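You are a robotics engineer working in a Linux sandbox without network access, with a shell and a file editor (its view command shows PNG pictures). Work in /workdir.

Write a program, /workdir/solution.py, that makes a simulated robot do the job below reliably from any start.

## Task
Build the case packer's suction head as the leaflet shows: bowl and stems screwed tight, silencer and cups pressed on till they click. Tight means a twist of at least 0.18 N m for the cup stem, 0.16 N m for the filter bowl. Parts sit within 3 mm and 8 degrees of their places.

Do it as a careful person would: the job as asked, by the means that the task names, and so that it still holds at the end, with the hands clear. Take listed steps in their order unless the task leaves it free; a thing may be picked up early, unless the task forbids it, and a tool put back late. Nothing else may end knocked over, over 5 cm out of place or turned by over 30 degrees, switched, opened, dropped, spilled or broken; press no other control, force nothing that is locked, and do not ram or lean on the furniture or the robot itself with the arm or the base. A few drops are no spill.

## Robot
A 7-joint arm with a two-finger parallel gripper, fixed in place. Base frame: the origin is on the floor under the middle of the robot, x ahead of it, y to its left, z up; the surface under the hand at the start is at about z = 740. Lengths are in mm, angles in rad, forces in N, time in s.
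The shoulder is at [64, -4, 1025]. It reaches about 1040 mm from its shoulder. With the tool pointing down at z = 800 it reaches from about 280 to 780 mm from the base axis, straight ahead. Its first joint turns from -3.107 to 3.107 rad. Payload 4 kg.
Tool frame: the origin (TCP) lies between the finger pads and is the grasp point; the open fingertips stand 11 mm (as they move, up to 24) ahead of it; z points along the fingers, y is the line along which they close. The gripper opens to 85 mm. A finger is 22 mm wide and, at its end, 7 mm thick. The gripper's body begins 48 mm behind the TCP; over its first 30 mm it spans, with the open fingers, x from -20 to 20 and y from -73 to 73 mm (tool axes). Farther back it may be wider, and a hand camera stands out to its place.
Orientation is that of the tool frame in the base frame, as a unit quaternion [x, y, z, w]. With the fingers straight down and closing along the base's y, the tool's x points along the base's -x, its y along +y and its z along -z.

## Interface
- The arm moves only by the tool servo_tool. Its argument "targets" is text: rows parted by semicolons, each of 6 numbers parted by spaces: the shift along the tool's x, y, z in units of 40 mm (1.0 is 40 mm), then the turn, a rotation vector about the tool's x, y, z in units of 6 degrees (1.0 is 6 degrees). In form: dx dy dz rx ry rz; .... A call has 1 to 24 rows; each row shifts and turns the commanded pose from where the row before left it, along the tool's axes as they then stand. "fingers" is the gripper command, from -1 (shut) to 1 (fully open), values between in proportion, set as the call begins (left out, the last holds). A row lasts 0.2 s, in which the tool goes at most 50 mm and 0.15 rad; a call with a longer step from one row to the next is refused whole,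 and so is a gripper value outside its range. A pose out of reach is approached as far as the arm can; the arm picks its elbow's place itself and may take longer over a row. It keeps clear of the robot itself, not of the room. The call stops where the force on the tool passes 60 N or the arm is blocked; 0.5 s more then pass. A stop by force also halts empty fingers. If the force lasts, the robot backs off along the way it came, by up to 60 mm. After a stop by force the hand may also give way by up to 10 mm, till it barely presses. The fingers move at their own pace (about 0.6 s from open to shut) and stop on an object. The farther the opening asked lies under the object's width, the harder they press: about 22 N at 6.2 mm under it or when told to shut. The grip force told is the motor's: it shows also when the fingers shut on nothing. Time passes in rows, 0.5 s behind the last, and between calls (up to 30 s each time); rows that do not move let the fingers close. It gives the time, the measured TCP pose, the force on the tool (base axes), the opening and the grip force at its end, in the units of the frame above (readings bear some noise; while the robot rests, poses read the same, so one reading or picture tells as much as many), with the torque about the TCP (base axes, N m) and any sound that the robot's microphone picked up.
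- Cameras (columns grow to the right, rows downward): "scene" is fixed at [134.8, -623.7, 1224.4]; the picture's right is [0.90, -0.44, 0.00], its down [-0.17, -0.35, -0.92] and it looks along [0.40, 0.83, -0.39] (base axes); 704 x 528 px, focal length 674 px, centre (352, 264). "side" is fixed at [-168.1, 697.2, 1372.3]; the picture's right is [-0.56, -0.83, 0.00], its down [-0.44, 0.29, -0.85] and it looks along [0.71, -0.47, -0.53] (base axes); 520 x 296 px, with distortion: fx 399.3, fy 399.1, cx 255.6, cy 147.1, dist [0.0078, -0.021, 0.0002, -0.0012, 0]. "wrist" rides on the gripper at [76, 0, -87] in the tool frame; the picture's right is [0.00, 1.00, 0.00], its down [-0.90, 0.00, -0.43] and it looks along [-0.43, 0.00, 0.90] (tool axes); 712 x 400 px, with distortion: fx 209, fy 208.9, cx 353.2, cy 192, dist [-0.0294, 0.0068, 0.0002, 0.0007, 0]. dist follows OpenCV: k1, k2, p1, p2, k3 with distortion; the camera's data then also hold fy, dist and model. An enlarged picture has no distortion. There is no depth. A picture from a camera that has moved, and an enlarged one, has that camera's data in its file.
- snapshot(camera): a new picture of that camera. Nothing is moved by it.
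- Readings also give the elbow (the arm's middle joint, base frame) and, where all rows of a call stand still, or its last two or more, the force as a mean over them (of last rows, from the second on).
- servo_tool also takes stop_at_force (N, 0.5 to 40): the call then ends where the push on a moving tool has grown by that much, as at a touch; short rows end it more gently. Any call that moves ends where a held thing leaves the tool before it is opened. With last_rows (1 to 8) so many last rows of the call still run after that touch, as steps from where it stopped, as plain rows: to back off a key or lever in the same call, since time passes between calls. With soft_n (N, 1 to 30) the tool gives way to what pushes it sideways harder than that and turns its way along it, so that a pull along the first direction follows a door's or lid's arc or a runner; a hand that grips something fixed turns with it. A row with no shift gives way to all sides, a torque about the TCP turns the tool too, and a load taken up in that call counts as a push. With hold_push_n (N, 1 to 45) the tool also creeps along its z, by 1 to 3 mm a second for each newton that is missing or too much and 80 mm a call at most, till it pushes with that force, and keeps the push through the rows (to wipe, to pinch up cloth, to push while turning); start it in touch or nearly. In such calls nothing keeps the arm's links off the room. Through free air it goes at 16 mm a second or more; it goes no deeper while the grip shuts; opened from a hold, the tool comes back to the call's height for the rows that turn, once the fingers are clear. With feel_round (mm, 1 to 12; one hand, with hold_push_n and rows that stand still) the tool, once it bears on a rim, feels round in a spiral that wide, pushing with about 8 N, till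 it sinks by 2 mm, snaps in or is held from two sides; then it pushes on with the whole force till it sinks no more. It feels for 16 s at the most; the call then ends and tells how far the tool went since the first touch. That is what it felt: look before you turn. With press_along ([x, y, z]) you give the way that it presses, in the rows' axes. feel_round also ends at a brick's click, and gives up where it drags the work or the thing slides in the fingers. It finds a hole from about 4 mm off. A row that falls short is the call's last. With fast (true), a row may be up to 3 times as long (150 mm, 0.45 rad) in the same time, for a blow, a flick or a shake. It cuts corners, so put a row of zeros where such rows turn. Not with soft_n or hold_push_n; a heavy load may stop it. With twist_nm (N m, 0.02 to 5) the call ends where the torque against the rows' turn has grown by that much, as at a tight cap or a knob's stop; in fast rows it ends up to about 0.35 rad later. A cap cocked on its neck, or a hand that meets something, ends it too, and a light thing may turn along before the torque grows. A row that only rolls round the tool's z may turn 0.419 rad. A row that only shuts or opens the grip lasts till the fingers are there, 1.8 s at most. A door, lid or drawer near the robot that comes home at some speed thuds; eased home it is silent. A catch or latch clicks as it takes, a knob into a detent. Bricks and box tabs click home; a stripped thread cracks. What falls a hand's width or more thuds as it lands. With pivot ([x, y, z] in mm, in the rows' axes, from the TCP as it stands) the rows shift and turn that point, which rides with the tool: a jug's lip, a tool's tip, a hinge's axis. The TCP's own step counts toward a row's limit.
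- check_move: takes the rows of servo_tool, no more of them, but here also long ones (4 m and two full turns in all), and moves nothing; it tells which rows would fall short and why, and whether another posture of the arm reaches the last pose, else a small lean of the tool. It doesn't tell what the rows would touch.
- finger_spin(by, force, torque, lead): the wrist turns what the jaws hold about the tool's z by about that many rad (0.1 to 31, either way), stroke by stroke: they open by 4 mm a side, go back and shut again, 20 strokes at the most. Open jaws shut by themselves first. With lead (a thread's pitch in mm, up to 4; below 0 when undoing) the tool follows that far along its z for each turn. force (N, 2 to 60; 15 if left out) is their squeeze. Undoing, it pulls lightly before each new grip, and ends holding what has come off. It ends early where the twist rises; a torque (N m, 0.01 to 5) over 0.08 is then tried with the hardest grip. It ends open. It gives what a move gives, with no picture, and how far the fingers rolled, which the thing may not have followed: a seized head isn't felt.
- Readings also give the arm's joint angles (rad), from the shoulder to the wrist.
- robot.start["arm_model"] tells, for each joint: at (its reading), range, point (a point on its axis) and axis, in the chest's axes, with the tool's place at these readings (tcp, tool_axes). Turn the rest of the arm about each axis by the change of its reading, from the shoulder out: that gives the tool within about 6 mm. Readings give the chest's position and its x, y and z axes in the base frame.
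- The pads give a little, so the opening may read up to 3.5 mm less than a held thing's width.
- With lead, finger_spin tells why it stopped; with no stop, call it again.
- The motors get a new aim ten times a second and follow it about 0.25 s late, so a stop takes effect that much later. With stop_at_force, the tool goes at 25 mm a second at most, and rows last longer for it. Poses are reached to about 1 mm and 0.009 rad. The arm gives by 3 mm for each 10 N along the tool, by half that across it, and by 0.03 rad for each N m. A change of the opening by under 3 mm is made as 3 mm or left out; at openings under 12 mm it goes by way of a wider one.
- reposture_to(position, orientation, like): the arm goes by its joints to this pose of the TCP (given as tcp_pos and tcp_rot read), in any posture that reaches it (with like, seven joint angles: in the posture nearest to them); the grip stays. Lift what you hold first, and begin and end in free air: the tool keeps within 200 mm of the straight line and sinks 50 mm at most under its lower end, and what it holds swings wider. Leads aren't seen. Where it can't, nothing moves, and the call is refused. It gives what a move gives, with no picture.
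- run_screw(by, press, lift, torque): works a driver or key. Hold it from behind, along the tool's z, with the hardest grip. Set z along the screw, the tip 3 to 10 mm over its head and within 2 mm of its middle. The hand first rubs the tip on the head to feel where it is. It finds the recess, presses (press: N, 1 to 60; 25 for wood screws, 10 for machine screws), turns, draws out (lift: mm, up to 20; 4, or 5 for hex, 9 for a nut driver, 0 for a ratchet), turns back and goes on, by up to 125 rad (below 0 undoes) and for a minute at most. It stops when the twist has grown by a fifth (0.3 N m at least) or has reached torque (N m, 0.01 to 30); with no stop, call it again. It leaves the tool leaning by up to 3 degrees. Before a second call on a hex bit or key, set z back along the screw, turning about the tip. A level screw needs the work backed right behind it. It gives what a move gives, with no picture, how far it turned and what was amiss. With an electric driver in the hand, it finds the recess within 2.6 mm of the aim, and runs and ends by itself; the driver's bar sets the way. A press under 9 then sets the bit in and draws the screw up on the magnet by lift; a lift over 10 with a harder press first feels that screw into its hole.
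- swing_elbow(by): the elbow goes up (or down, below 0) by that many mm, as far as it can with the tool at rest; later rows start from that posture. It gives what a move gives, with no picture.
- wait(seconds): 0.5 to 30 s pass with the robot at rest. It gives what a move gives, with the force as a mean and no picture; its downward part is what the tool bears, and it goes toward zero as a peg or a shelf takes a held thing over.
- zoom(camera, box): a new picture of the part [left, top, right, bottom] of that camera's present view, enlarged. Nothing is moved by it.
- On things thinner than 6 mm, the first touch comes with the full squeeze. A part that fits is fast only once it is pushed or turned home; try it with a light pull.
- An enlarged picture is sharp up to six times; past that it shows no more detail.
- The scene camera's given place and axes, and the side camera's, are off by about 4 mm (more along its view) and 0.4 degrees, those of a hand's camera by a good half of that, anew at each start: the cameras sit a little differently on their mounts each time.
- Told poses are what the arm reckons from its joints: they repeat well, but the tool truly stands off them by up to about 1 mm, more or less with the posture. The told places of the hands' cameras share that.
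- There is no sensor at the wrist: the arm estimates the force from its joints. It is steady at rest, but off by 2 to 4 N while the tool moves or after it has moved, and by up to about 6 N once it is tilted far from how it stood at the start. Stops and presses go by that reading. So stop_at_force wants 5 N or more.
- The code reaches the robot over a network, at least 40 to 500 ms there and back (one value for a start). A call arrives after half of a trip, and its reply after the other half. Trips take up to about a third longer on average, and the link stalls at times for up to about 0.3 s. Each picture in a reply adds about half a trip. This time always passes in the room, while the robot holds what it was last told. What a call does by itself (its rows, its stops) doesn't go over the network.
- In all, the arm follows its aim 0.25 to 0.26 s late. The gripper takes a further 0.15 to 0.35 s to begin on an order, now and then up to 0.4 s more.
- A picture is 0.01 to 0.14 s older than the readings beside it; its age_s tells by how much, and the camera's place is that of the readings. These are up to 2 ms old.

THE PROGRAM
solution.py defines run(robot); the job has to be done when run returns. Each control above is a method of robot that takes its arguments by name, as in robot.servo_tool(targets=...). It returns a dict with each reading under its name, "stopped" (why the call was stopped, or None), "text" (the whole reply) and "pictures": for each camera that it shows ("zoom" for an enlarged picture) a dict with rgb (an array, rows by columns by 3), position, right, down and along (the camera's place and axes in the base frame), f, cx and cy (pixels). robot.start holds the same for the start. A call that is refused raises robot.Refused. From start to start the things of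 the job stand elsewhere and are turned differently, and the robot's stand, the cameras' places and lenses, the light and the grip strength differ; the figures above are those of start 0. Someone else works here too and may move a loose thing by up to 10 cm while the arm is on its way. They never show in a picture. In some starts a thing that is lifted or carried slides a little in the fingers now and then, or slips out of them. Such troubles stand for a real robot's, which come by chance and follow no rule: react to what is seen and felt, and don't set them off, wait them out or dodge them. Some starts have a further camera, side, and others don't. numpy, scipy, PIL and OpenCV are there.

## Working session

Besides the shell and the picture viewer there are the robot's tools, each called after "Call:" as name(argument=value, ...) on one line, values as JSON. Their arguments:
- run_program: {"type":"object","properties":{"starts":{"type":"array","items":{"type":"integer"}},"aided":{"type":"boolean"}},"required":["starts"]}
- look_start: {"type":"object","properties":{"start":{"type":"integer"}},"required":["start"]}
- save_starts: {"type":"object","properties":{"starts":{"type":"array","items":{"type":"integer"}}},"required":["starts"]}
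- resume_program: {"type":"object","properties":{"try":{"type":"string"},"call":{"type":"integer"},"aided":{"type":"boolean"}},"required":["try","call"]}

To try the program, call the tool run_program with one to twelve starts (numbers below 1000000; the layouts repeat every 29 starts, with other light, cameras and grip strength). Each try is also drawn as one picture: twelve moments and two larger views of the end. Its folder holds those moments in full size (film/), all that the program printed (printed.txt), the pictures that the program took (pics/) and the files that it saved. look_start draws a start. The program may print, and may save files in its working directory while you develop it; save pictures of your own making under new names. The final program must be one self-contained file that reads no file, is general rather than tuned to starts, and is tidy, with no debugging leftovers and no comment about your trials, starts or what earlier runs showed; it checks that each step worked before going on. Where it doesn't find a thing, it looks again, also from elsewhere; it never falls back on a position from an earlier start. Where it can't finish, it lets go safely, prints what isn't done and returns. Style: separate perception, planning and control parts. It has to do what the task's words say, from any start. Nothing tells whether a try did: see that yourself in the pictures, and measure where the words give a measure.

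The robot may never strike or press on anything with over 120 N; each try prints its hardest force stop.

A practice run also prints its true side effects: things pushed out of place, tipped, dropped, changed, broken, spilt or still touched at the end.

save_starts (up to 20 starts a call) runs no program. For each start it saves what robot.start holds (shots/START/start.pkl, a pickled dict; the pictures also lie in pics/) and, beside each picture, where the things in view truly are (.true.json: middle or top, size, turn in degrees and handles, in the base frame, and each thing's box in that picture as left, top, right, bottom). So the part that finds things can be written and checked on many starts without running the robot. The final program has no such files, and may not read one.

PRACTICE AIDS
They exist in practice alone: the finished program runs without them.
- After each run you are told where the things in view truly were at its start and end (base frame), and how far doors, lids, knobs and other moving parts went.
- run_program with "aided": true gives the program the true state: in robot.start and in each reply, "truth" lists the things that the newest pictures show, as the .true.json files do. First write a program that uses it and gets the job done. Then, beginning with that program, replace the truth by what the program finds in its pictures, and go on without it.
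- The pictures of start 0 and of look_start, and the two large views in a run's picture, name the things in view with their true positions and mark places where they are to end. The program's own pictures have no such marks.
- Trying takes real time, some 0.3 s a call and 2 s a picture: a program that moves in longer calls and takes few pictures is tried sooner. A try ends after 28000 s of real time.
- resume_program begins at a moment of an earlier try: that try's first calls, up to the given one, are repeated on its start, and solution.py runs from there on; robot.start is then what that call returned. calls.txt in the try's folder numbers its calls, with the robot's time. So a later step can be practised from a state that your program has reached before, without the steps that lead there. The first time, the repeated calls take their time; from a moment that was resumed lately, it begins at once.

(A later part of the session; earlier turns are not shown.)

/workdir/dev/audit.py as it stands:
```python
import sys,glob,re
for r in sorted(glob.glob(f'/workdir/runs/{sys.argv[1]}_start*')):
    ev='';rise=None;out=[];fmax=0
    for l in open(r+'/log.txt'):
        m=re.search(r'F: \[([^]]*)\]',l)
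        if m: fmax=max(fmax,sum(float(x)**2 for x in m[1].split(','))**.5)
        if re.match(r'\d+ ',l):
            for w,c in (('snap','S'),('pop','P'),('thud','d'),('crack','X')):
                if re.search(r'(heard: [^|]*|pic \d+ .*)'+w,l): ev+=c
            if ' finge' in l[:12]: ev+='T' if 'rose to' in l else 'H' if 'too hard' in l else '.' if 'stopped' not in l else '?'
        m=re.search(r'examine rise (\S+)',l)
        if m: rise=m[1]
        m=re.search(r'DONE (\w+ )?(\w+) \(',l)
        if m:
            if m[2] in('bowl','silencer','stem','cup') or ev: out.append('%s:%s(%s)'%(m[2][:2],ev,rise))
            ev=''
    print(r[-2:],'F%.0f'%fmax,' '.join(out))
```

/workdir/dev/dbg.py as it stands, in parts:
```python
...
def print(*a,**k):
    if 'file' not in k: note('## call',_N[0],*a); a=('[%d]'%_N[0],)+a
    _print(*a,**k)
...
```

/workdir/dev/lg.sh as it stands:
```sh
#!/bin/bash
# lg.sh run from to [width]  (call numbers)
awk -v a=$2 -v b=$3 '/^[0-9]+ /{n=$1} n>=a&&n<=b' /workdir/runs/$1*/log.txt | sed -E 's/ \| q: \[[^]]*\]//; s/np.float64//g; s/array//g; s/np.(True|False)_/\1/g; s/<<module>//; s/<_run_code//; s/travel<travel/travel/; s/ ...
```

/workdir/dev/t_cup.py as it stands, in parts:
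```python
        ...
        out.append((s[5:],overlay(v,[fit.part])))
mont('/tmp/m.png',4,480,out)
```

Call:
run_program(starts=[105,78,79,80,81,82,83,85,91,93,94,97])

```text
start 105: the program ran to its end; ended at 1549 s after 614 calls; force stops 0; side effects: none; picture: runs/045_start105/film.png
truly, at the start (base frame, mm): spacer ring middle [736.0, -101.0, 744.0], turned 123.0 degrees; dust strainer middle [545.0, -620.0, 749.0], turned -165.0 degrees; dust strainer middle [495.0, -202.0, 749.0], turned -4.0 degrees; spacer ring middle [776.0, 154.0, 744.0], turned -68.0 degrees; dust strainer middle [819.0, -476.0, 749.0], turned 28.0 degrees; spacer ring middle [693.0, 124.0, 744.0], turned 100.0 degrees; dust strainer middle [420.0, -542.0, 749.0], turned 158.0 degrees; filter element middle [588.0, 3.0, 758.0], turned 78.0 degrees; cup stem middle [673.0, 45.0, 752.0], turned -21.0 degrees; suction cup middle [438.0, -683.0, 759.0], turned 102.0 degrees; cup stem middle [575.0, 284.0, 752.0], turned 146.0 degrees; suction cup middle [670.0, -399.0, 759.0], turned 101.0 degrees; cup stem middle [417.0, 6.0, 752.0], turned 17.0 degrees; suction cup middle [354.0, -458.0, 759.0], turned -140.0 degrees; cup stem middle [606.0, 175.0, 752.0], turned -85.0 degrees; suction cup middle [500.0, -450.0, 759.0], turned 169.0 degrees
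truly, at the end (base frame, mm): spacer ring middle [552.0, -112.0, 792.0], turned 103.0 degrees; dust strainer middle [552.0, -288.0, 847.0], turned -144.0 degrees; spacer ring middle [638.0, -288.0, 792.0], turned -152.0 degrees; dust strainer middle [552.0, -112.0, 847.0], turned -8.0 degrees; spacer ring middle [552.0, -288.0, 792.0], turned -33.0 degrees; dust strainer middle [638.0, -288.0, 847.0], turned 66.0 degrees; spacer ring middle [638.0, -113.0, 792.0], turned 129.0 degrees; dust strainer middle [638.0, -112.0, 847.0], turned -157.0 degrees; filter element middle [595.0, -173.0, 806.0], turned 50.0 degrees; cup stem middle [638.0, -112.0, 821.0], turned -93.0 degrees; suction cup middle [638.0, -288.0, 852.0], turned 138.0 degrees; cup stem middle [552.0, -288.0, 821.0], turned 51.0 degrees; suction cup middle [552.0, -288.0, 852.0], turned 113.0 degrees; cup stem middle [638.0, -288.0, 821.0], turned -120.0 degrees; suction cup middle [638.0, -112.0, 852.0], turned -93.0 degrees; cup stem middle [552.0, -112.0, 821.0], turned -114.0 degrees
[275] Setback: the cup stem did not come tight.
[614] The suction head is built.
real 1897 s, cpu 112 s

start 78: the program ran to its end; ended at 1453 s after 564 calls; force stops 0; side effects: none; picture: runs/045_start78/film.png
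truly, at the start (base frame, mm): spacer ring middle [482.0, 220.0, 744.0], turned 121.0 degrees; dust strainer middle [706.0, -481.0, 749.0], turned -3.0 degrees; spacer ring middle [551.0, 92.0, 744.0], turned -45.0 degrees; dust strainer middle [577.0, -364.0, 749.0], turned 178.0 degrees; spacer ring middle [521.0, 38.0, 744.0], turned 52.0 degrees; dust strainer middle [629.0, -341.0, 749.0], turned -97.0 degrees; spacer ring middle [771.0, -96.0, 744.0], turned -87.0 degrees; dust strainer middle [499.0, -316.0, 749.0], turned 116.0 degrees; filter element middle [766.0, -159.0, 758.0], turned -27.0 degrees; cup stem middle [693.0, 84.0, 752.0], turned -2.0 degrees; suction cup middle [449.0, -161.0, 759.0], turned -40.0 degrees; cup stem middle [554.0, -74.0, 752.0], turned 5.0 degrees; suction cup middle [793.0, -263.0, 759.0], turned 28.0 degrees; cup stem middle [712.0, -3.0, 752.0], turned -113.0 degrees; suction cup middle [432.0, -269.0, 759.0], turned 39.0 degrees; cup stem middle [617.0, 187.0, 752.0], turned 66.0 degrees
truly, at the end (base frame, mm): spacer ring middle [603.0, -238.0, 792.0], turned 144.0 degrees; dust strainer middle [688.0, -238.0, 847.0], turned 13.0 degrees; spacer ring middle [688.0, -61.0, 792.0], turned -1.0 degrees; dust strainer middle [602.0, -239.0, 847.0], turned -171.0 degrees; spacer ring middle [603.0, -63.0, 792.0], turned -5.0 degrees; dust strainer middle [602.0, -62.0, 847.0], turned -73.0 degrees; spacer ring middle [688.0, -238.0, 792.0], turned -125.0 degrees; dust strainer middle [688.0, -63.0, 847.0], turned 146.0 degrees; filter element middle [645.0, -123.0, 806.0], turned -27.0 degrees; cup stem middle [688.0, -62.0, 821.0], turned -95.0 degrees; suction cup middle [602.0, -62.0, 852.0], turned -25.0 degrees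; cup stem middle [688.0, -238.0, 821.0], turned 58.0 degrees; suction cup middle [688.0, -238.0, 852.0], turned 47.0 degrees; cup stem middle [602.0, -238.0, 821.0], turned 49.0 degrees; suction cup middle [688.0, -62.0, 852.0], turned 66.0 degrees; cup stem middle [602.0, -62.0, 821.0], turned 104.0 degrees
[564] The suction head is built.
real 1735 s, cpu 105 s

start 79: the program ran to its end; ended at 1512 s after 555 calls; force stops 0; side effects: none; picture: runs/045_start79/film.png
truly, at the start (base frame, mm): spacer ring middle [714.0, -175.0, 744.0], turned 57.0 degrees; dust strainer middle [463.0, -684.0, 749.0], turned -127.0 degrees; spacer ring middle [635.0, 195.0, 744.0], turned 113.0 degrees; dust strainer middle [430.0, -391.0, 749.0], turned -4.0 degrees; spacer ring middle [823.0, 159.0, 744.0], turned -39.0 degrees; dust strainer middle [724.0, -281.0, 749.0], turned 144.0 degrees; spacer ring middle [427.0, 138.0, 744.0], turned 132.0 degrees; dust strainer middle [512.0, -63.0, 749.0], turned 89.0 degrees; filter element middle [700.0, -45.0, 758.0], turned 67.0 degrees; cup stem middle [549.0, 65.0, 752.0], turned -103.0 degrees; suction cup middle [657.0, -355.0, 759.0], turned -160.0 degrees; cup stem middle [598.0, -5.0, 752.0], turned 178.0 degrees; suction cup middle [364.0, -479.0, 759.0], turned 129.0 degrees; cup stem middle [461.0, -69.0, 752.0], turned 110.0 degrees; suction cup middle [449.0, -246.0, 759.0], turned 146.0 degrees; cup stem middle [523.0, 191.0, 752.0], turned 96.0 degrees
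truly, at the end (base frame, mm): spacer ring middle [552.0, -113.0, 792.0], turned 29.0 degrees; dust strainer middle [638.0, -289.0, 847.0], turned 155.0 degrees; spacer ring middle [553.0, -288.0, 792.0], turned 139.0 degrees; dust strainer middle [552.0, -113.0, 847.0], turned 30.0 degrees; spacer ring middle [638.0, -288.0, 792.0], turned -91.0 degrees; dust strainer middle [553.0, -288.0, 847.0], turned 138.0 degrees; spacer ring middle [638.0, -112.0, 792.0], turned 159.0 degrees; dust strainer middle [638.0, -112.0, 847.0], turned 161.0 degrees; filter element middle [596.0, -172.0, 806.0], turned 54.0 degrees; cup stem middle [552.0, -288.0, 821.0], turned -152.0 degrees; suction cup middle [638.0, -288.0, 852.0], turned -156.0 degrees; cup stem middle [638.0, -112.0, 821.0], turned 47.0 degrees; suction cup middle [552.0, -288.0, 852.0], turned 154.0 degrees; cup stem middle [638.0, -288.0, 821.0], turned 131.0 degrees; suction cup middle [638.0, -112.0, 852.0], turned 169.0 degrees; cup stem middle [552.0, -112.0, 821.0], turned 66.0 degrees
[253] Setback: the part slipped in the fingers.
[341] Setback: the part slipped in the fingers.
[438] Setback: the part slipped in the fingers.
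[555] The suction head is built.
real 1817 s, cpu 106 s

start 80: the program ran to its end; ended at 1701 s after 528 calls; force stops 0; side effects: none; picture: runs/045_start80/film.png
truly, at the start (base frame, mm): spacer ring middle [487.0, 159.0, 744.0], turned 58.0 degrees; dust strainer middle [486.0, -408.0, 749.0], turned -135.0 degrees; spacer ring middle [618.0, 408.0, 744.0], turned 115.0 degrees; spacer ring middle [484.0, 95.0, 744.0], turned 55.0 degrees; dust strainer middle [507.0, 238.0, 749.0], turned -84.0 degrees; spacer ring middle [532.0, 487.0, 744.0], turned 156.0 degrees; dust strainer middle [512.0, 52.0, 749.0], turned 18.0 degrees; filter element middle [605.0, 586.0, 758.0], turned 61.0 degrees; cup stem middle [531.0, 383.0, 752.0], turned -84.0 degrees; suction cup middle [500.0, -69.0, 759.0], turned 135.0 degrees; cup stem middle [403.0, 140.0, 752.0], turned 144.0 degrees; suction cup middle [504.0, -272.0, 759.0], turned -139.0 degrees; cup stem middle [674.0, 364.0, 752.0], turned -5.0 degrees; suction cup middle [678.0, -335.0, 759.0], turned 142.0 degrees; cup stem middle [533.0, 324.0, 752.0], turned 157.0 degrees; suction cup middle [864.0, -189.0, 759.0], turned -114.0 degrees
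truly, at the end (base frame, mm): spacer ring middle [552.0, 188.0, 792.0], turned -18.0 degrees; dust strainer middle [552.0, 187.0, 847.0], turned -71.0 degrees; spacer ring middle [639.0, 11.0, 792.0], turned 34.0 degrees; dust strainer middle [638.0, 12.0, 847.0], turned -73.0 degrees; spacer ring middle [638.0, 189.0, 792.0], turned 121.0 degrees; dust strainer middle [638.0, 188.0, 847.0], turned -49.0 degrees; spacer ring middle [552.0, 12.0, 792.0], turned 156.0 degrees; dust strainer middle [552.0, 12.0, 847.0], turned 12.0 degrees; filter element middle [595.0, 127.0, 806.0], turned 27.0 degrees; cup stem middle [638.0, 12.0, 821.0], turned -100.0 degrees; suction cup middle [552.0, 188.0, 852.0], turned 165.0 degrees; cup stem middle [552.0, 188.0, 821.0], turned 100.0 degrees; suction cup middle [638.0, 188.0, 852.0], turned -90.0 degrees; cup stem middle [638.0, 188.0, 821.0], turned -83.0 degrees; suction cup middle [552.0, 12.0, 852.0], turned 175.0 degrees; cup stem middle [552.0, 12.0, 821.0], turned 112.0 degrees
[528] The suction head is built.
real 1943 s, cpu 113 s

start 81: the program ran to its end; ended at 1524 s after 571 calls; force stops 0; side effects: none; picture: runs/045_start81/film.png
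truly, at the start (base frame, mm): spacer ring middle [497.0, 139.0, 744.0], turned 9.0 degrees; dust strainer middle [611.0, 3.0, 749.0], turned -155.0 degrees; spacer ring middle [476.0, 313.0, 744.0], turned 88.0 degrees; dust strainer middle [457.0, 79.0, 749.0], turned 76.0 degrees; dust strainer middle [616.0, -72.0, 749.0], turned -90.0 degrees; spacer ring middle [341.0, 306.0, 744.0], turned -50.0 degrees; dust strainer middle [486.0, -282.0, 749.0], turned 178.0 degrees; filter element middle [575.0, 512.0, 758.0], turned 20.0 degrees; cup stem middle [382.0, 456.0, 752.0], turned 173.0 degrees; suction cup middle [491.0, -200.0, 759.0], turned -149.0 degrees; cup stem middle [535.0, 733.0, 752.0], turned 73.0 degrees; suction cup middle [679.0, -272.0, 759.0], turned -27.0 degrees; cup stem middle [474.0, 524.0, 752.0], turned -75.0 degrees; suction cup middle [330.0, 114.0, 759.0], turned 125.0 degrees; cup stem middle [528.0, 385.0, 752.0], turned -118.0 degrees; suction cup middle [567.0, -96.0, 759.0], turned -105.0 degrees
truly, at the end (base frame, mm): spacer ring middle [553.0, 112.0, 792.0], turned 48.0 degrees; dust strainer middle [638.0, 288.0, 847.0], turned -129.0 degrees; spacer ring middle [553.0, 288.0, 792.0], turned 7.0 degrees; dust strainer middle [552.0, 289.0, 847.0], turned 110.0 degrees; spacer ring middle [638.0, 111.0, 792.0], turned 58.0 degrees; dust strainer middle [552.0, 112.0, 847.0], turned -70.0 degrees; spacer ring middle [638.0, 288.0, 792.0], turned -64.0 degrees; dust strainer middle [639.0, 112.0, 847.0], turned -138.0 degrees; filter element middle [596.0, 228.0, 806.0], turned -4.0 degrees; cup stem middle [638.0, 288.0, 821.0], turned 137.0 degrees; suction cup middle [552.0, 112.0, 852.0], turned -114.0 degrees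; cup stem middle [638.0, 112.0, 821.0], turned 91.0 degrees; suction cup middle [638.0, 112.0, 852.0], turned 11.0 degrees; cup stem middle [552.0, 112.0, 821.0], turned -87.0 degrees; suction cup middle [638.0, 288.0, 852.0], turned 133.0 degrees; cup stem middle [552.0, 288.0, 821.0], turned -97.0 degrees
[534] Setback: the part slipped in the fingers.
[571] The suction head is built.
real 1907 s, cpu 142 s

start 82: the program ran to its end; ended at 1429 s after 520 calls; force stops 0; side effects: none; picture: runs/045_start82/film.png
truly, at the start (base frame, mm): spacer ring middle [464.0, -84.0, 744.0], turned 156.0 degrees; dust strainer middle [612.0, -192.0, 749.0], turned 103.0 degrees; spacer ring middle [659.0, 297.0, 744.0], turned 38.0 degrees; dust strainer middle [392.0, 35.0, 749.0], turned -93.0 degrees; spacer ring middle [585.0, 375.0, 744.0], turned -21.0 degrees; dust strainer middle [721.0, -15.0, 749.0], turned 97.0 degrees; spacer ring middle [677.0, 159.0, 744.0], turned 4.0 degrees; dust strainer middle [742.0, 27.0, 749.0], turned -85.0 degrees; filter element middle [705.0, 90.0, 758.0], turned 152.0 degrees; cup stem middle [403.0, 231.0, 752.0], turned -164.0 degrees; suction cup middle [612.0, -415.0, 759.0], turned 85.0 degrees; cup stem middle [736.0, 259.0, 752.0], turned -86.0 degrees; suction cup middle [303.0, -161.0, 759.0], turned -149.0 degrees; cup stem middle [822.0, 342.0, 752.0], turned -70.0 degrees; suction cup middle [537.0, -205.0, 759.0], turned -57.0 degrees; cup stem middle [497.0, 79.0, 752.0], turned -138.0 degrees
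truly, at the end (base frame, mm): spacer ring middle [552.0, 87.0, 792.0], turned 118.0 degrees; dust strainer middle [552.0, 87.0, 847.0], turned 131.0 degrees; spacer ring middle [552.0, -88.0, 792.0], turned 61.0 degrees; dust strainer middle [638.0, 88.0, 847.0], turned -90.0 degrees; spacer ring middle [638.0, -88.0, 792.0], turned -110.0 degrees; dust strainer middle [552.0, -89.0, 847.0], turned 88.0 degrees; spacer ring middle [638.0, 87.0, 792.0], turned 45.0 degrees; dust strainer middle [638.0, -89.0, 847.0], turned -66.0 degrees; filter element middle [595.0, 28.0, 806.0], turned 148.0 degrees; cup stem middle [552.0, -88.0, 821.0], turned 69.0 degrees; suction cup middle [552.0, -88.0, 852.0], turned 111.0 degrees; cup stem middle [638.0, 88.0, 821.0], turned -31.0 degrees; suction cup middle [638.0, 88.0, 852.0], turned -105.0 degrees; cup stem middle [552.0, 88.0, 821.0], turned -43.0 degrees; suction cup middle [552.0, 88.0, 852.0], turned -26.0 degrees; cup stem middle [638.0, -88.0, 821.0], turned 62.0 degrees
[94] Setback: the part slipped in the fingers.
[520] The suction head is built.
real 1736 s, cpu 158 s

start 83: the program ran to its end; ended at 1460 s after 506 calls; force stops 0; side effects: none; picture: runs/045_start83/film.png
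truly, at the start (base frame, mm): spacer ring middle [504.0, 145.0, 744.0], turned 33.0 degrees; dust strainer middle [552.0, -382.0, 749.0], turned -91.0 degrees; spacer ring middle [397.0, 207.0, 744.0], turned 3.0 degrees; dust strainer middle [445.0, -250.0, 749.0], turned -27.0 degrees; spacer ring middle [573.0, 75.0, 744.0], turned 149.0 degrees; dust strainer middle [763.0, -561.0, 749.0], turned 90.0 degrees; spacer ring middle [562.0, 247.0, 744.0], turned 56.0 degrees; dust strainer middle [351.0, -292.0, 749.0], turned -43.0 degrees; filter element middle [638.0, 123.0, 758.0], turned -2.0 degrees; cup stem middle [600.0, 183.0, 752.0], turned 33.0 degrees; suction cup middle [371.0, -238.0, 759.0], turned 174.0 degrees; cup stem middle [658.0, 354.0, 752.0], turned 167.0 degrees; suction cup middle [375.0, -498.0, 759.0], turned -8.0 degrees; cup stem middle [489.0, 40.0, 752.0], turned 90.0 degrees; suction cup middle [650.0, -357.0, 759.0], turned -155.0 degrees; cup stem middle [750.0, 272.0, 752.0], turned -42.0 degrees
truly, at the end (base frame, mm): spacer ring middle [552.0, -12.0, 792.0], turned -33.0 degrees; dust strainer middle [552.0, -188.0, 847.0], turned -75.0 degrees; spacer ring middle [639.0, -188.0, 792.0], turned -78.0 degrees; dust strainer middle [552.0, -12.0, 847.0], turned 5.0 degrees; spacer ring middle [553.0, -188.0, 792.0], turned 163.0 degrees; dust strainer middle [638.0, -188.0, 847.0], turned 110.0 degrees; spacer ring middle [639.0, -12.0, 792.0], turned 81.0 degrees; dust strainer middle [638.0, -12.0, 847.0], turned 1.0 degrees; filter element middle [596.0, -72.0, 806.0], turned -21.0 degrees; cup stem middle [638.0, -12.0, 821.0], turned 76.0 degrees; suction cup middle [638.0, -12.0, 852.0], turned -145.0 degrees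; cup stem middle [638.0, -188.0, 821.0], turned 60.0 degrees; suction cup middle [638.0, -188.0, 852.0], turned 32.0 degrees; cup stem middle [552.0, -188.0, 821.0], turned 57.0 degrees; suction cup middle [552.0, -188.0, 852.0], turned -145.0 degrees; cup stem middle [552.0, -12.0, 821.0], turned -102.0 degrees
[506] The suction head is built.
real 1643 s, cpu 93 s

start 85: the program ran to its end; ended at 1651 s after 569 calls; force stops 0; side effects: none; picture: runs/045_start85/film.png
truly, at the start (base frame, mm): spacer ring middle [661.0, 36.0, 744.0], turned 42.0 degrees; dust strainer middle [744.0, -202.0, 749.0], turned -8.0 degrees; spacer ring middle [717.0, 189.0, 744.0], turned 172.0 degrees; dust strainer middle [428.0, -221.0, 749.0], turned 164.0 degrees; spacer ring middle [486.0, -190.0, 744.0], turned -81.0 degrees; dust strainer middle [601.0, -390.0, 749.0], turned 56.0 degrees; spacer ring middle [560.0, -16.0, 744.0], turned 25.0 degrees; filter element middle [378.0, 42.0, 758.0], turned 118.0 degrees; cup stem middle [448.0, -133.0, 752.0], turned 34.0 degrees; suction cup middle [650.0, -424.0, 759.0], turned -171.0 degrees; cup stem middle [621.0, 217.0, 752.0], turned 44.0 degrees; suction cup middle [482.0, -276.0, 759.0], turned -41.0 degrees; cup stem middle [752.0, -1.0, 752.0], turned 151.0 degrees; suction cup middle [599.0, -491.0, 759.0], turned 17.0 degrees; cup stem middle [652.0, 298.0, 752.0], turned -63.0 degrees; suction cup middle [757.0, -382.0, 759.0], turned -107.0 degrees
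truly, at the end (base frame, mm): spacer ring middle [689.0, -62.0, 792.0], turned 91.0 degrees; dust strainer middle [602.0, -238.0, 847.0], turned -45.0 degrees; spacer ring middle [602.0, -239.0, 792.0], turned -154.0 degrees; dust strainer middle [689.0, -62.0, 847.0], turned -171.0 degrees; spacer ring middle [602.0, -63.0, 792.0], turned -108.0 degrees; dust strainer middle [602.0, -63.0, 847.0], turned 86.0 degrees; spacer ring middle [689.0, -238.0, 792.0], turned 7.0 degrees; dust strainer middle [688.0, -239.0, 847.0], turned 128.0 degrees; filter element middle [646.0, -122.0, 806.0], turned 98.0 degrees; cup stem middle [688.0, -62.0, 821.0], turned 87.0 degrees; suction cup middle [688.0, -62.0, 852.0], turned -150.0 degrees; cup stem middle [602.0, -238.0, 821.0], turned 161.0 degrees; suction cup middle [602.0, -62.0, 852.0], turned -12.0 degrees; cup stem middle [688.0, -238.0, 821.0], turned 51.0 degrees; suction cup middle [602.0, -238.0, 852.0], turned 39.0 degrees; cup stem middle [602.0, -62.0, 821.0], turned -108.0 degrees
[257] Setback: the part slipped in the fingers.
[456] Setback: the part slipped in the fingers.
[569] The suction head is built.
real 1977 s, cpu 115 s

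start 91: the program ran to its end; ended at 1580 s after 566 calls; force stops 0; side effects: none; picture: runs/045_start91/film.png
truly, at the start (base frame, mm): spacer ring middle [439.0, 97.0, 744.0], turned 149.0 degrees; dust strainer middle [750.0, -331.0, 749.0], turned 155.0 degrees; dust strainer middle [690.0, -323.0, 749.0], turned -108.0 degrees; spacer ring middle [460.0, 379.0, 744.0], turned -75.0 degrees; dust strainer middle [520.0, -333.0, 749.0], turned -138.0 degrees; spacer ring middle [621.0, 262.0, 744.0], turned 162.0 degrees; dust strainer middle [419.0, -84.0, 749.0], turned 11.0 degrees; filter element middle [668.0, 365.0, 758.0], turned 78.0 degrees; cup stem middle [632.0, 529.0, 752.0], turned -82.0 degrees; suction cup middle [443.0, -29.0, 759.0], turned -174.0 degrees; cup stem middle [325.0, 163.0, 752.0], turned -89.0 degrees; suction cup middle [460.0, -470.0, 759.0], turned -62.0 degrees; cup stem middle [679.0, 152.0, 752.0], turned -127.0 degrees; suction cup middle [506.0, 2.0, 759.0], turned 107.0 degrees; cup stem middle [688.0, 303.0, 752.0], turned 160.0 degrees; suction cup middle [694.0, -253.0, 759.0], turned -176.0 degrees
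truly, at the end (base frame, mm): spacer ring middle [552.0, 88.0, 792.0], turned 85.0 degrees; dust strainer middle [639.0, -88.0, 847.0], turned 172.0 degrees; spacer ring middle [639.0, -88.0, 792.0], turned -159.0 degrees; dust strainer middle [552.0, -88.0, 847.0], turned -90.0 degrees; spacer ring middle [553.0, -88.0, 792.0], turned -19.0 degrees; dust strainer middle [638.0, 88.0, 847.0], turned -93.0 degrees; spacer ring middle [638.0, 87.0, 792.0], turned -170.0 degrees; dust strainer middle [552.0, 88.0, 847.0], turned 35.0 degrees; filter element middle [595.0, 28.0, 806.0], turned 20.0 degrees; cup stem middle [638.0, 88.0, 821.0], turned -95.0 degrees; suction cup middle [638.0, -88.0, 852.0], turned -179.0 degrees; cup stem middle [552.0, -88.0, 821.0], turned -42.0 degrees; suction cup middle [638.0, 88.0, 852.0], turned -3.0 degrees; cup stem middle [552.0, 88.0, 821.0], turned -109.0 degrees; suction cup middle [552.0, -88.0, 852.0], turned 98.0 degrees; cup stem middle [638.0, -88.0, 821.0], turned 68.0 degrees
[165] Setback: the part slipped in the fingers.
[192] Setback: the part slipped in the fingers.
[275] Setback: the part slipped in the fingers.
[297] Setback: the part slipped in the fingers.
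[566] The suction head is built.
real 1902 s, cpu 116 s

start 93: the program ran to its end; ended at 1466 s after 543 calls; force stops 0; side effects: none; picture: runs/045_start93/film.png
truly, at the start (base frame, mm): spacer ring middle [598.0, 386.0, 744.0], turned -112.0 degrees; dust strainer middle [470.0, -313.0, 749.0], turned -119.0 degrees; spacer ring middle [664.0, 411.0, 744.0], turned 170.0 degrees; dust strainer middle [714.0, -80.0, 749.0], turned -151.0 degrees; spacer ring middle [743.0, 342.0, 744.0], turned -21.0 degrees; dust strainer middle [546.0, -351.0, 749.0], turned -161.0 degrees; spacer ring middle [441.0, 301.0, 744.0], turned -156.0 degrees; dust strainer middle [558.0, -175.0, 749.0], turned 121.0 degrees; filter element middle [727.0, -35.0, 758.0], turned -63.0 degrees; cup stem middle [806.0, 243.0, 752.0], turned 76.0 degrees; suction cup middle [639.0, -321.0, 759.0], turned -44.0 degrees; cup stem middle [632.0, 197.0, 752.0], turned 88.0 degrees; suction cup middle [498.0, -492.0, 759.0], turned -156.0 degrees; cup stem middle [467.0, 434.0, 752.0], turned -173.0 degrees; suction cup middle [715.0, -222.0, 759.0], turned -11.0 degrees; cup stem middle [703.0, 259.0, 752.0], turned 121.0 degrees
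truly, at the end (base frame, mm): spacer ring middle [638.0, 87.0, 792.0], turned -92.0 degrees; dust strainer middle [551.0, -88.0, 847.0], turned -91.0 degrees; spacer ring middle [553.0, -88.0, 792.0], turned -172.0 degrees; dust strainer middle [638.0, 88.0, 847.0], turned -120.0 degrees; spacer ring middle [638.0, -89.0, 792.0], turned -101.0 degrees; dust strainer middle [638.0, -88.0, 847.0], turned -133.0 degrees; spacer ring middle [553.0, 88.0, 792.0], turned 115.0 degrees; dust strainer middle [552.0, 88.0, 847.0], turned 151.0 degrees; filter element middle [595.0, 28.0, 806.0], turned -27.0 degrees; cup stem middle [638.0, -88.0, 821.0], turned 68.0 degrees; suction cup middle [552.0, 88.0, 852.0], turned -6.0 degrees; cup stem middle [552.0, 88.0, 821.0], turned 74.0 degrees; suction cup middle [638.0, -88.0, 852.0], turned -117.0 degrees; cup stem middle [552.0, -88.0, 821.0], turned -3.0 degrees; suction cup middle [552.0, -88.0, 852.0], turned -3.0 degrees; cup stem middle [638.0, 88.0, 821.0], turned 88.0 degrees
[543] The suction head is built.
real 1721 s, cpu 99 s

start 94: the program ran to its end; ended at 1572 s after 591 calls; force stops 0; side effects: none; picture: runs/045_start94/film.png
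truly, at the start (base frame, mm): spacer ring middle [599.0, 131.0, 744.0], turned 16.0 degrees; dust strainer middle [535.0, -435.0, 749.0], turned 175.0 degrees; spacer ring middle [622.0, 271.0, 744.0], turned -8.0 degrees; dust strainer middle [488.0, -496.0, 749.0], turned -52.0 degrees; spacer ring middle [770.0, -210.0, 744.0], turned 136.0 degrees; dust strainer middle [486.0, -240.0, 749.0], turned 119.0 degrees; spacer ring middle [775.0, 4.0, 744.0], turned -90.0 degrees; filter element middle [467.0, 236.0, 758.0], turned -131.0 degrees; cup stem middle [828.0, 200.0, 752.0], turned -93.0 degrees; suction cup middle [587.0, -353.0, 759.0], turned 91.0 degrees; cup stem middle [535.0, 319.0, 752.0], turned -104.0 degrees; suction cup middle [436.0, -487.0, 759.0], turned -146.0 degrees; cup stem middle [702.0, 226.0, 752.0], turned -143.0 degrees; suction cup middle [530.0, -285.0, 759.0], turned -3.0 degrees; cup stem middle [860.0, 102.0, 752.0], turned 36.0 degrees; suction cup middle [450.0, -374.0, 759.0], turned -106.0 degrees
truly, at the end (base frame, mm): spacer ring middle [602.0, -62.0, 792.0], turned -50.0 degrees; dust strainer middle [687.0, -62.0, 847.0], turned -124.0 degrees; spacer ring middle [688.0, -63.0, 792.0], turned 20.0 degrees; dust strainer middle [687.0, -238.0, 847.0], turned 6.0 degrees; spacer ring middle [687.0, -238.0, 792.0], turned 97.0 degrees; dust strainer middle [601.0, -62.0, 847.0], turned 142.0 degrees; spacer ring middle [602.0, -238.0, 792.0], turned -39.0 degrees; dust strainer middle [602.0, -238.0, 847.0], turned 96.0 degrees; filter element middle [645.0, -122.0, 806.0], turned -82.0 degrees; cup stem middle [688.0, -62.0, 821.0], turned -130.0 degrees; suction cup middle [602.0, -62.0, 852.0], turned 117.0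 degrees; cup stem middle [602.0, -238.0, 821.0], turned -131.0 degrees; suction cup middle [688.0, -238.0, 852.0], turned -114.0 degrees; cup stem middle [602.0, -62.0, 821.0], turned 78.0 degrees; suction cup middle [688.0, -62.0, 852.0], turned 24.0 degrees; cup stem middle [688.0, -238.0, 821.0], turned -111.0 degrees
[79] Setback: the part slipped in the fingers.
[284] Setback: the part slipped in the fingers.
[436] Setback: the part slipped in the fingers.
[497] Setback: the part slipped in the fingers.
[591] The suction head is built.
real 1919 s, cpu 107 s

start 97: the program ran to its end; ended at 1562 s after 576 calls; force stops 0; side effects: none; picture: runs/045_start97/film.png
truly, at the start (base frame, mm): spacer ring middle [675.0, 519.0, 744.0], turned -135.0 degrees; dust strainer middle [500.0, -67.0, 749.0], turned -77.0 degrees; spacer ring middle [483.0, 147.0, 744.0], turned 33.0 degrees; dust strainer middle [417.0, -330.0, 749.0], turned 52.0 degrees; spacer ring middle [516.0, 364.0, 744.0], turned 124.0 degrees; dust strainer middle [515.0, -13.0, 749.0], turned -50.0 degrees; spacer ring middle [586.0, 489.0, 744.0], turned -68.0 degrees; dust strainer middle [633.0, -289.0, 749.0], turned -10.0 degrees; filter element middle [408.0, 431.0, 758.0], turned -34.0 degrees; cup stem middle [476.0, 274.0, 752.0], turned 159.0 degrees; suction cup middle [462.0, -18.0, 759.0], turned 92.0 degrees; cup stem middle [564.0, 415.0, 752.0], turned -3.0 degrees; suction cup middle [706.0, -250.0, 759.0], turned -144.0 degrees; cup stem middle [579.0, 321.0, 752.0], turned 121.0 degrees; suction cup middle [804.0, -323.0, 759.0], turned -13.0 degrees; cup stem middle [576.0, 594.0, 752.0], turned 67.0 degrees
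truly, at the end (base frame, mm): spacer ring middle [639.0, 11.0, 792.0], turned 138.0 degrees; dust strainer middle [552.0, 188.0, 847.0], turned -47.0 degrees; spacer ring middle [553.0, 187.0, 792.0], turned -41.0 degrees; dust strainer middle [552.0, 12.0, 847.0], turned 97.0 degrees; spacer ring middle [639.0, 188.0, 792.0], turned 133.0 degrees; dust strainer middle [638.0, 11.0, 847.0], turned -62.0 degrees; spacer ring middle [552.0, 12.0, 792.0], turned -63.0 degrees; dust strainer middle [638.0, 188.0, 847.0], turned 35.0 degrees; filter element middle [596.0, 128.0, 806.0], turned -71.0 degrees; cup stem middle [552.0, 188.0, 821.0], turned 102.0 degrees; suction cup middle [552.0, 188.0, 852.0], turned 116.0 degrees; cup stem middle [552.0, 12.0, 821.0], turned -98.0 degrees; suction cup middle [638.0, 188.0, 852.0], turned -104.0 degrees; cup stem middle [638.0, 188.0, 821.0], turned 117.0 degrees; suction cup middle [552.0, 12.0, 852.0], turned 8.0 degrees; cup stem middle [638.0, 12.0, 821.0], turned 81.0 degrees
[441] Setback: the part slipped in the fingers.
[544] Setback: the part slipped in the fingers.
[576] The suction head is built.
real 1944 s, cpu 117 s
```

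```bash
cd /workdir; python3 dev/audit.py 045; dev/lg.sh 045_start105 262 290 230 | grep -v "^ *fit" | cut -c1-330
```

```text
05 F13 bo:.T(-0.6) si:S(0.2) st:.T(-0.6) st:?.T(-0.2) st:.T(-0.7) st:.T(-0.2) cu:S(-0.6) cu:S(0.9) cu:S(0.2) cu:S(0.8)
78 F12 bo:.T(-0.4) si:S(0.5) st:.T(0.1) st:.T(0.0) st:.T(0.1) st:.T(0.1) cu:S(0.3) cu:S(0.0) cu:S(0.6) cu:S(0.7)
79 F13 bo:.T(-0.4) si:S(0.0) st:.T(-0.9) st:.T(-0.2) st:.T(-0.9) st:.T(0.1) st:d(-0.1) cu:S(0.1) cu:S(0.3) cu:S(-0.1) cu:S(0.1)
80 F23 bo:.T(0.1) si:S(-0.9) st:.T(0.1) st:.T(-0.2) st:.T(0.1) st:.T(-0.2) cu:S(0.1) cu:S(-0.2) cu:S(0.2) cu:S(-0.3)
81 F23 bo:.T(0.0) si:S(-0.2) st:.T(0.0) st:.T(-0.0) st:.T(-0.5) st:.T(-0.2) cu:S(-0.1) cu:S(0.3) cu:S(0.2) cu:S(-0.0)
82 F13 bo:.T(-0.9) si:S(-0.3) st:.T(-1.0) st:.T(-0.3) st:.T(-0.8) st:.T(-0.4) cu:S(0.7) cu:S(0.1) cu:S(-0.1) cu:S(-0.6)
83 F13 bo:.T(-0.5) si:S(0.4) st:.T(-0.4) st:.T(-0.4) st:.T(-0.6) st:.T(-0.5) cu:S(0.3) cu:S(-0.3) cu:S(0.2) cu:S(-0.2)
85 F13 bo:.T(-0.4) si:S(0.4) st:.T(-0.4) st:.T(-0.4) st:.T(-0.6) st:.T(-0.1) cu:S(0.8) cu:S(0.4) cu:S(0.2) cu:S(0.3)
91 F13 bo:.T(0.0) si:S(-0.2) ri:d(0.1) st:.T(0.3) st:.T(0.0) st:.T(-0.3) st:.T(0.4) cu:S(0.1) cu:S(0.2) cu:S(-0.1) cu:S(0.6)
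93 F22 bo:.T(0.4) si:S(0.6) st:..T(0.2) st:.T(-0.1) st:.T(0.1) st:.T(0.4) cu:S(0.5) cu:S(0.4) cu:S(0.0) cu:S(-0.2)
94 F22 el:d(0.3) bo:.T(0.3) si:S(-0.2) st:.T(-0.1) st:.T(-0.0) st:.T(-0.7) st:.T(0.1) st:d(0.4) cu:S(1.5) cu:S(-0.2) cu:S(0.1) cu:S(0.9)
97 F12 bo:.T(-0.1) si:S(0.0) st:.T(-0.2) st:.T(-0.4) st:.T(-0.4) st:.T(-1.0) cu:S(-0.1) cu:S(-0.2) cu:S(-0.5) cu:S(-0.3)
262 servo straighten<fetch {'n': 13} 624.6 | [509.8 48.3 960.8] | F: [0.6 -2.0 0.4] | w: 38.4 | g: 0.1
263 repos untwist<straighten {} 628.6 | [509.5 48.0 980.5] | F: [-0.1 -0.1 -0.6] | w: 38.4 | g: 0.0
 choose stem [549. 83. 765.] up roll 0 tilt 0 lean 0 end 0 slack 16 aside 0
264 servo travel<close_in {'fingers': -0.01 'n': 5} 630.3 | [549.6 82.3 827.6] | F: [-1.3 -2.5 0.9] | w: 42.4 | g: 0.1
265 zoom close_in<fetch pic 86 
266 servo creep<reach {saf: 8.0 'n': 13} 634.0 | [549.5 81.9 769.5] | F: [-0.4 -0.9 1.7] | w: 42.4 | g: 0.0
267 servo grip<grasp {'fingers': -1.0 'n': 1} 635.9 | [549.7 82.0 769.7] | F: [-0.6 -1.5 1.5] | w: 26.0 | g: 27.5
268 servo take<fetch {'n': 3} 637.0 | [549.6 82.4 829.3] | F: [1.8 -1.9 -3.7] | w: 26.0 | g: 28.2
269 zoom measure_held<take pic 87 
 measure_held True held [-0.18 0.16 4.7 ] [ 0.01 -0. -1. ]
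270 servo travel<align {'n': 9} 640.0 | [638.2 -111.8 877.6] | F: [0.6 -0.7 -2.4] | w: 26.0 | g: 28.1
271 zoom align pic 88 
 measure_held True held [-0.15 0.2 4.7 ] [ 0.01 -0. -1. ]
 adjust_plate (([ 594.85 -199.85]) (90.07) '' (1.0))
 site_offset [-0.39 0.21 0. ]
272 servo creep<lower {saf: 8.0 'n': 8} 642.7 | [638.2 -112.2 842.7] | F: [0.5 -1.6 -1.2] | w: 26.0 | g: 28.1
273 servo lower<insert {saf: 6.0 'n': 9} 645.1 | [638.1 -111.8 832.2] | F: [0.2 -3.1 -3.5] | w: 26.0 | g: 27.9 | stopped in row 9 FORCE
 lower foot 14.5
274 finge spin<screw {'by': 31.0 'force': 20 'torque': 0.3 'lead': 1.5} 668.4 | [637.4 -109.0 834.1] | F: [0.4 -1.9 0.3] | w: 0.0 | g: 22.7 | fingers rolled: 3.491 | strokes: 2 | stopped: the grip shut on nothing
275 servo unwind<screw {'n': 1} 669.2 | [637.4 -108.5 834.0] | F: [-1.1 -1.2 -2.3] | w: 0.0 | g: 22.2
## call 275 Setback: the stem did not come tight.
276 wait wait<resume {'seconds': 2.0} 671.7 | [637.3 -108.9 833.7] | F: [-1.5 -1.1 -1.4] | w: 0.0 | g: 22.8
277 servo travel<revisit {'fingers': 0.08 'n': 4} 673.1 | [638.7 -111.7 901.2] | F: [-0.3 -0.7 0.0] | w: 45.6 | g: 0.1
278 zoom examine<revisit pic 89 
 examine None
279 servo travel<nudge {'fingers': 0.65 'n': 13} 676.7 | [637.2 -112.7 901.3] | F: [0.6 -0.3 -1.6] | w: 70.8 | g: 0.0
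280 servo creep<nudge {saf: 8.0 'n': 14} 680.1 | [637.0 -111.0 830.8] | F: [0.8 -1.6 -0.8] | w: 70.8 | g: 0.1
281 servo grip<nudge {'fingers': -0.35 'n': 1} 681.4 | [637.2 -110.8 831.3] | F: [2.1 -1.0 0.8] | w: 28.0 | g: 0.1
282 wait wait<nudge {'seconds': 0.5} 682.5 | [637.2 -110.8 831.3] | F: [2.1 -0.9 0.7] | w: 28.0 | g: 0.0
283 servo grip<nudge {'fingers': 0.08 'n': 1} 683.6 | [637.5 -110.7 831.3] | F: [2.0 -0.9 0.7] | w: 46.1 | g: 0.2
284 servo nudge<revisit {'n': 3} 685.0 | [637.6 -112.2 900.8] | F: [-0.3 -2.2 -1.1] | w: 46.1 | g: 0.2
 nudge True
285 zoom examine<revisit pic 90 
 examine None
286 servo travel<nudge {'fingers': 0.65 'n': 13} 688.7 | [638.2 -112.3 901.3] | F: [-0.5 -2.1 -1.3] | w: 70.0 | g: 0.0
287 servo creep<nudge {saf: 8.0 'n': 14} 692.0 | [637.5 -112.5 830.7] | F: [0.4 -1.3 1.1] | w: 70.0 | g: 0.0
288 servo grip<nudge {'fingers': -0.35 'n': 1} 693.7 | [637.9 -111.5 830.4] | F: [-0.2 -2.1 -0.3] | w: 27.6 | g: 0.0
289 wait wait<nudge {'seconds': 0.5} 694.8 | [637.9 -111.6 830.6] | F: [-0.3 -2.1 -0.3] | w: 27.6 | g: 0.1
290 servo grip<nudge {'fingers': 0.08 'n': 1} 696.0 | [637.9 -111.6 830.5] | F: [-0.2 -2.2 -0.3] | w: 45.6 | g: 0.0
```

```bash
cd /workdir; ls runs/045_start105/film; python3 - <<'EOF'
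import cv2,numpy as np,glob
ims=[]
for d in sorted(glob.glob('/workdir/runs/045_*')):
    im=cv2.imread(d+'/film.png'); print(d[-8:],im.shape)
    break
EOF
```

```text
00_0s.png
01_23s.png
02_68s.png
03_96s.png
04_152s.png
05_275s.png
06_384s.png
07_542s.png
08_826s.png
09_1066s.png
10_1399s.png
11_1549s.png
start105 (1000, 1280, 3)
```

```bash
cd /workdir; cat > dev/ends.py <<'EOF'
# ends.py runprefix -> /tmp/m.png : the finished head in each try's last view
import cv2,numpy as np,glob,sys
ims=[]
for d in sorted(glob.glob(f'/workdir/runs/{sys.argv[1]}_*')):
    im=cv2.imread(sorted(glob.glob(d+'/film/*.png'))[-1]); f=im.astype(np.float32)+4
    b,g,r=f[...,0],f[...,1],f[...,2]
    red=((r>2.0*g)&(r>2.0*b)&(r>70)); blue=(b>1.35*g)&(b>2.0*r)&(b>70)
    near=cv2.blur(blue.astype('f4'),(91,91))*np.sqrt(cv2.blur(red.astype('f4'),(131,131)).clip(0))
    y,x=np.unravel_index(near.argmax(),near.shape); h,w=55,80
    y=int(np.clip(y+8,h,im.shape[0]-h)); x=int(np.clip(x,w,im.shape[1]-w))
    c=cv2.resize(im[y-h:y+h,x-w:x+w],(352,242),interpolation=cv2.INTER_CUBIC)
    cv2.putText(c,d.split('start')[1],(4,16),0,.55,(0,255,255),2); ims.append(c)
ims+=[np.zeros_like(ims[0])]*(-len(ims)%4)
cv2.imwrite('/tmp/m.png',np.vstack([np.hstack(ims[i:i+4]) for i in range(0,len(ims),4)]))
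EOF
python3 dev/ends.py 045; dev/lg.sh 045_start105 291 330 200 | grep -E "update_parts|find_on|choose|##" | cut -c1-250
```

```text
 update_parts stem [581. 24. 753.] yaw-80; stem [673. 45. 753.] yaw-120; cup [ 670. -398. 759.] up; strainer [ 495. -202. 750.] up; stem [575. 285. 753.] yaw60; cup [ 354. -459. 760.] up; strainer [ 4
 choose stem [673. 45. 753.] yaw-120 roll 55 tilt 0 lean 0 end 0 slack 16 aside 0
 choose stem [687. 104. 753.] yaw-171 roll -0 tilt -54 lean 38 end 0 slack 16 aside 0
 choose stem [473. 110. 765.] up roll 0 tilt 0 lean 0 end 0 slack 16 aside 0
```

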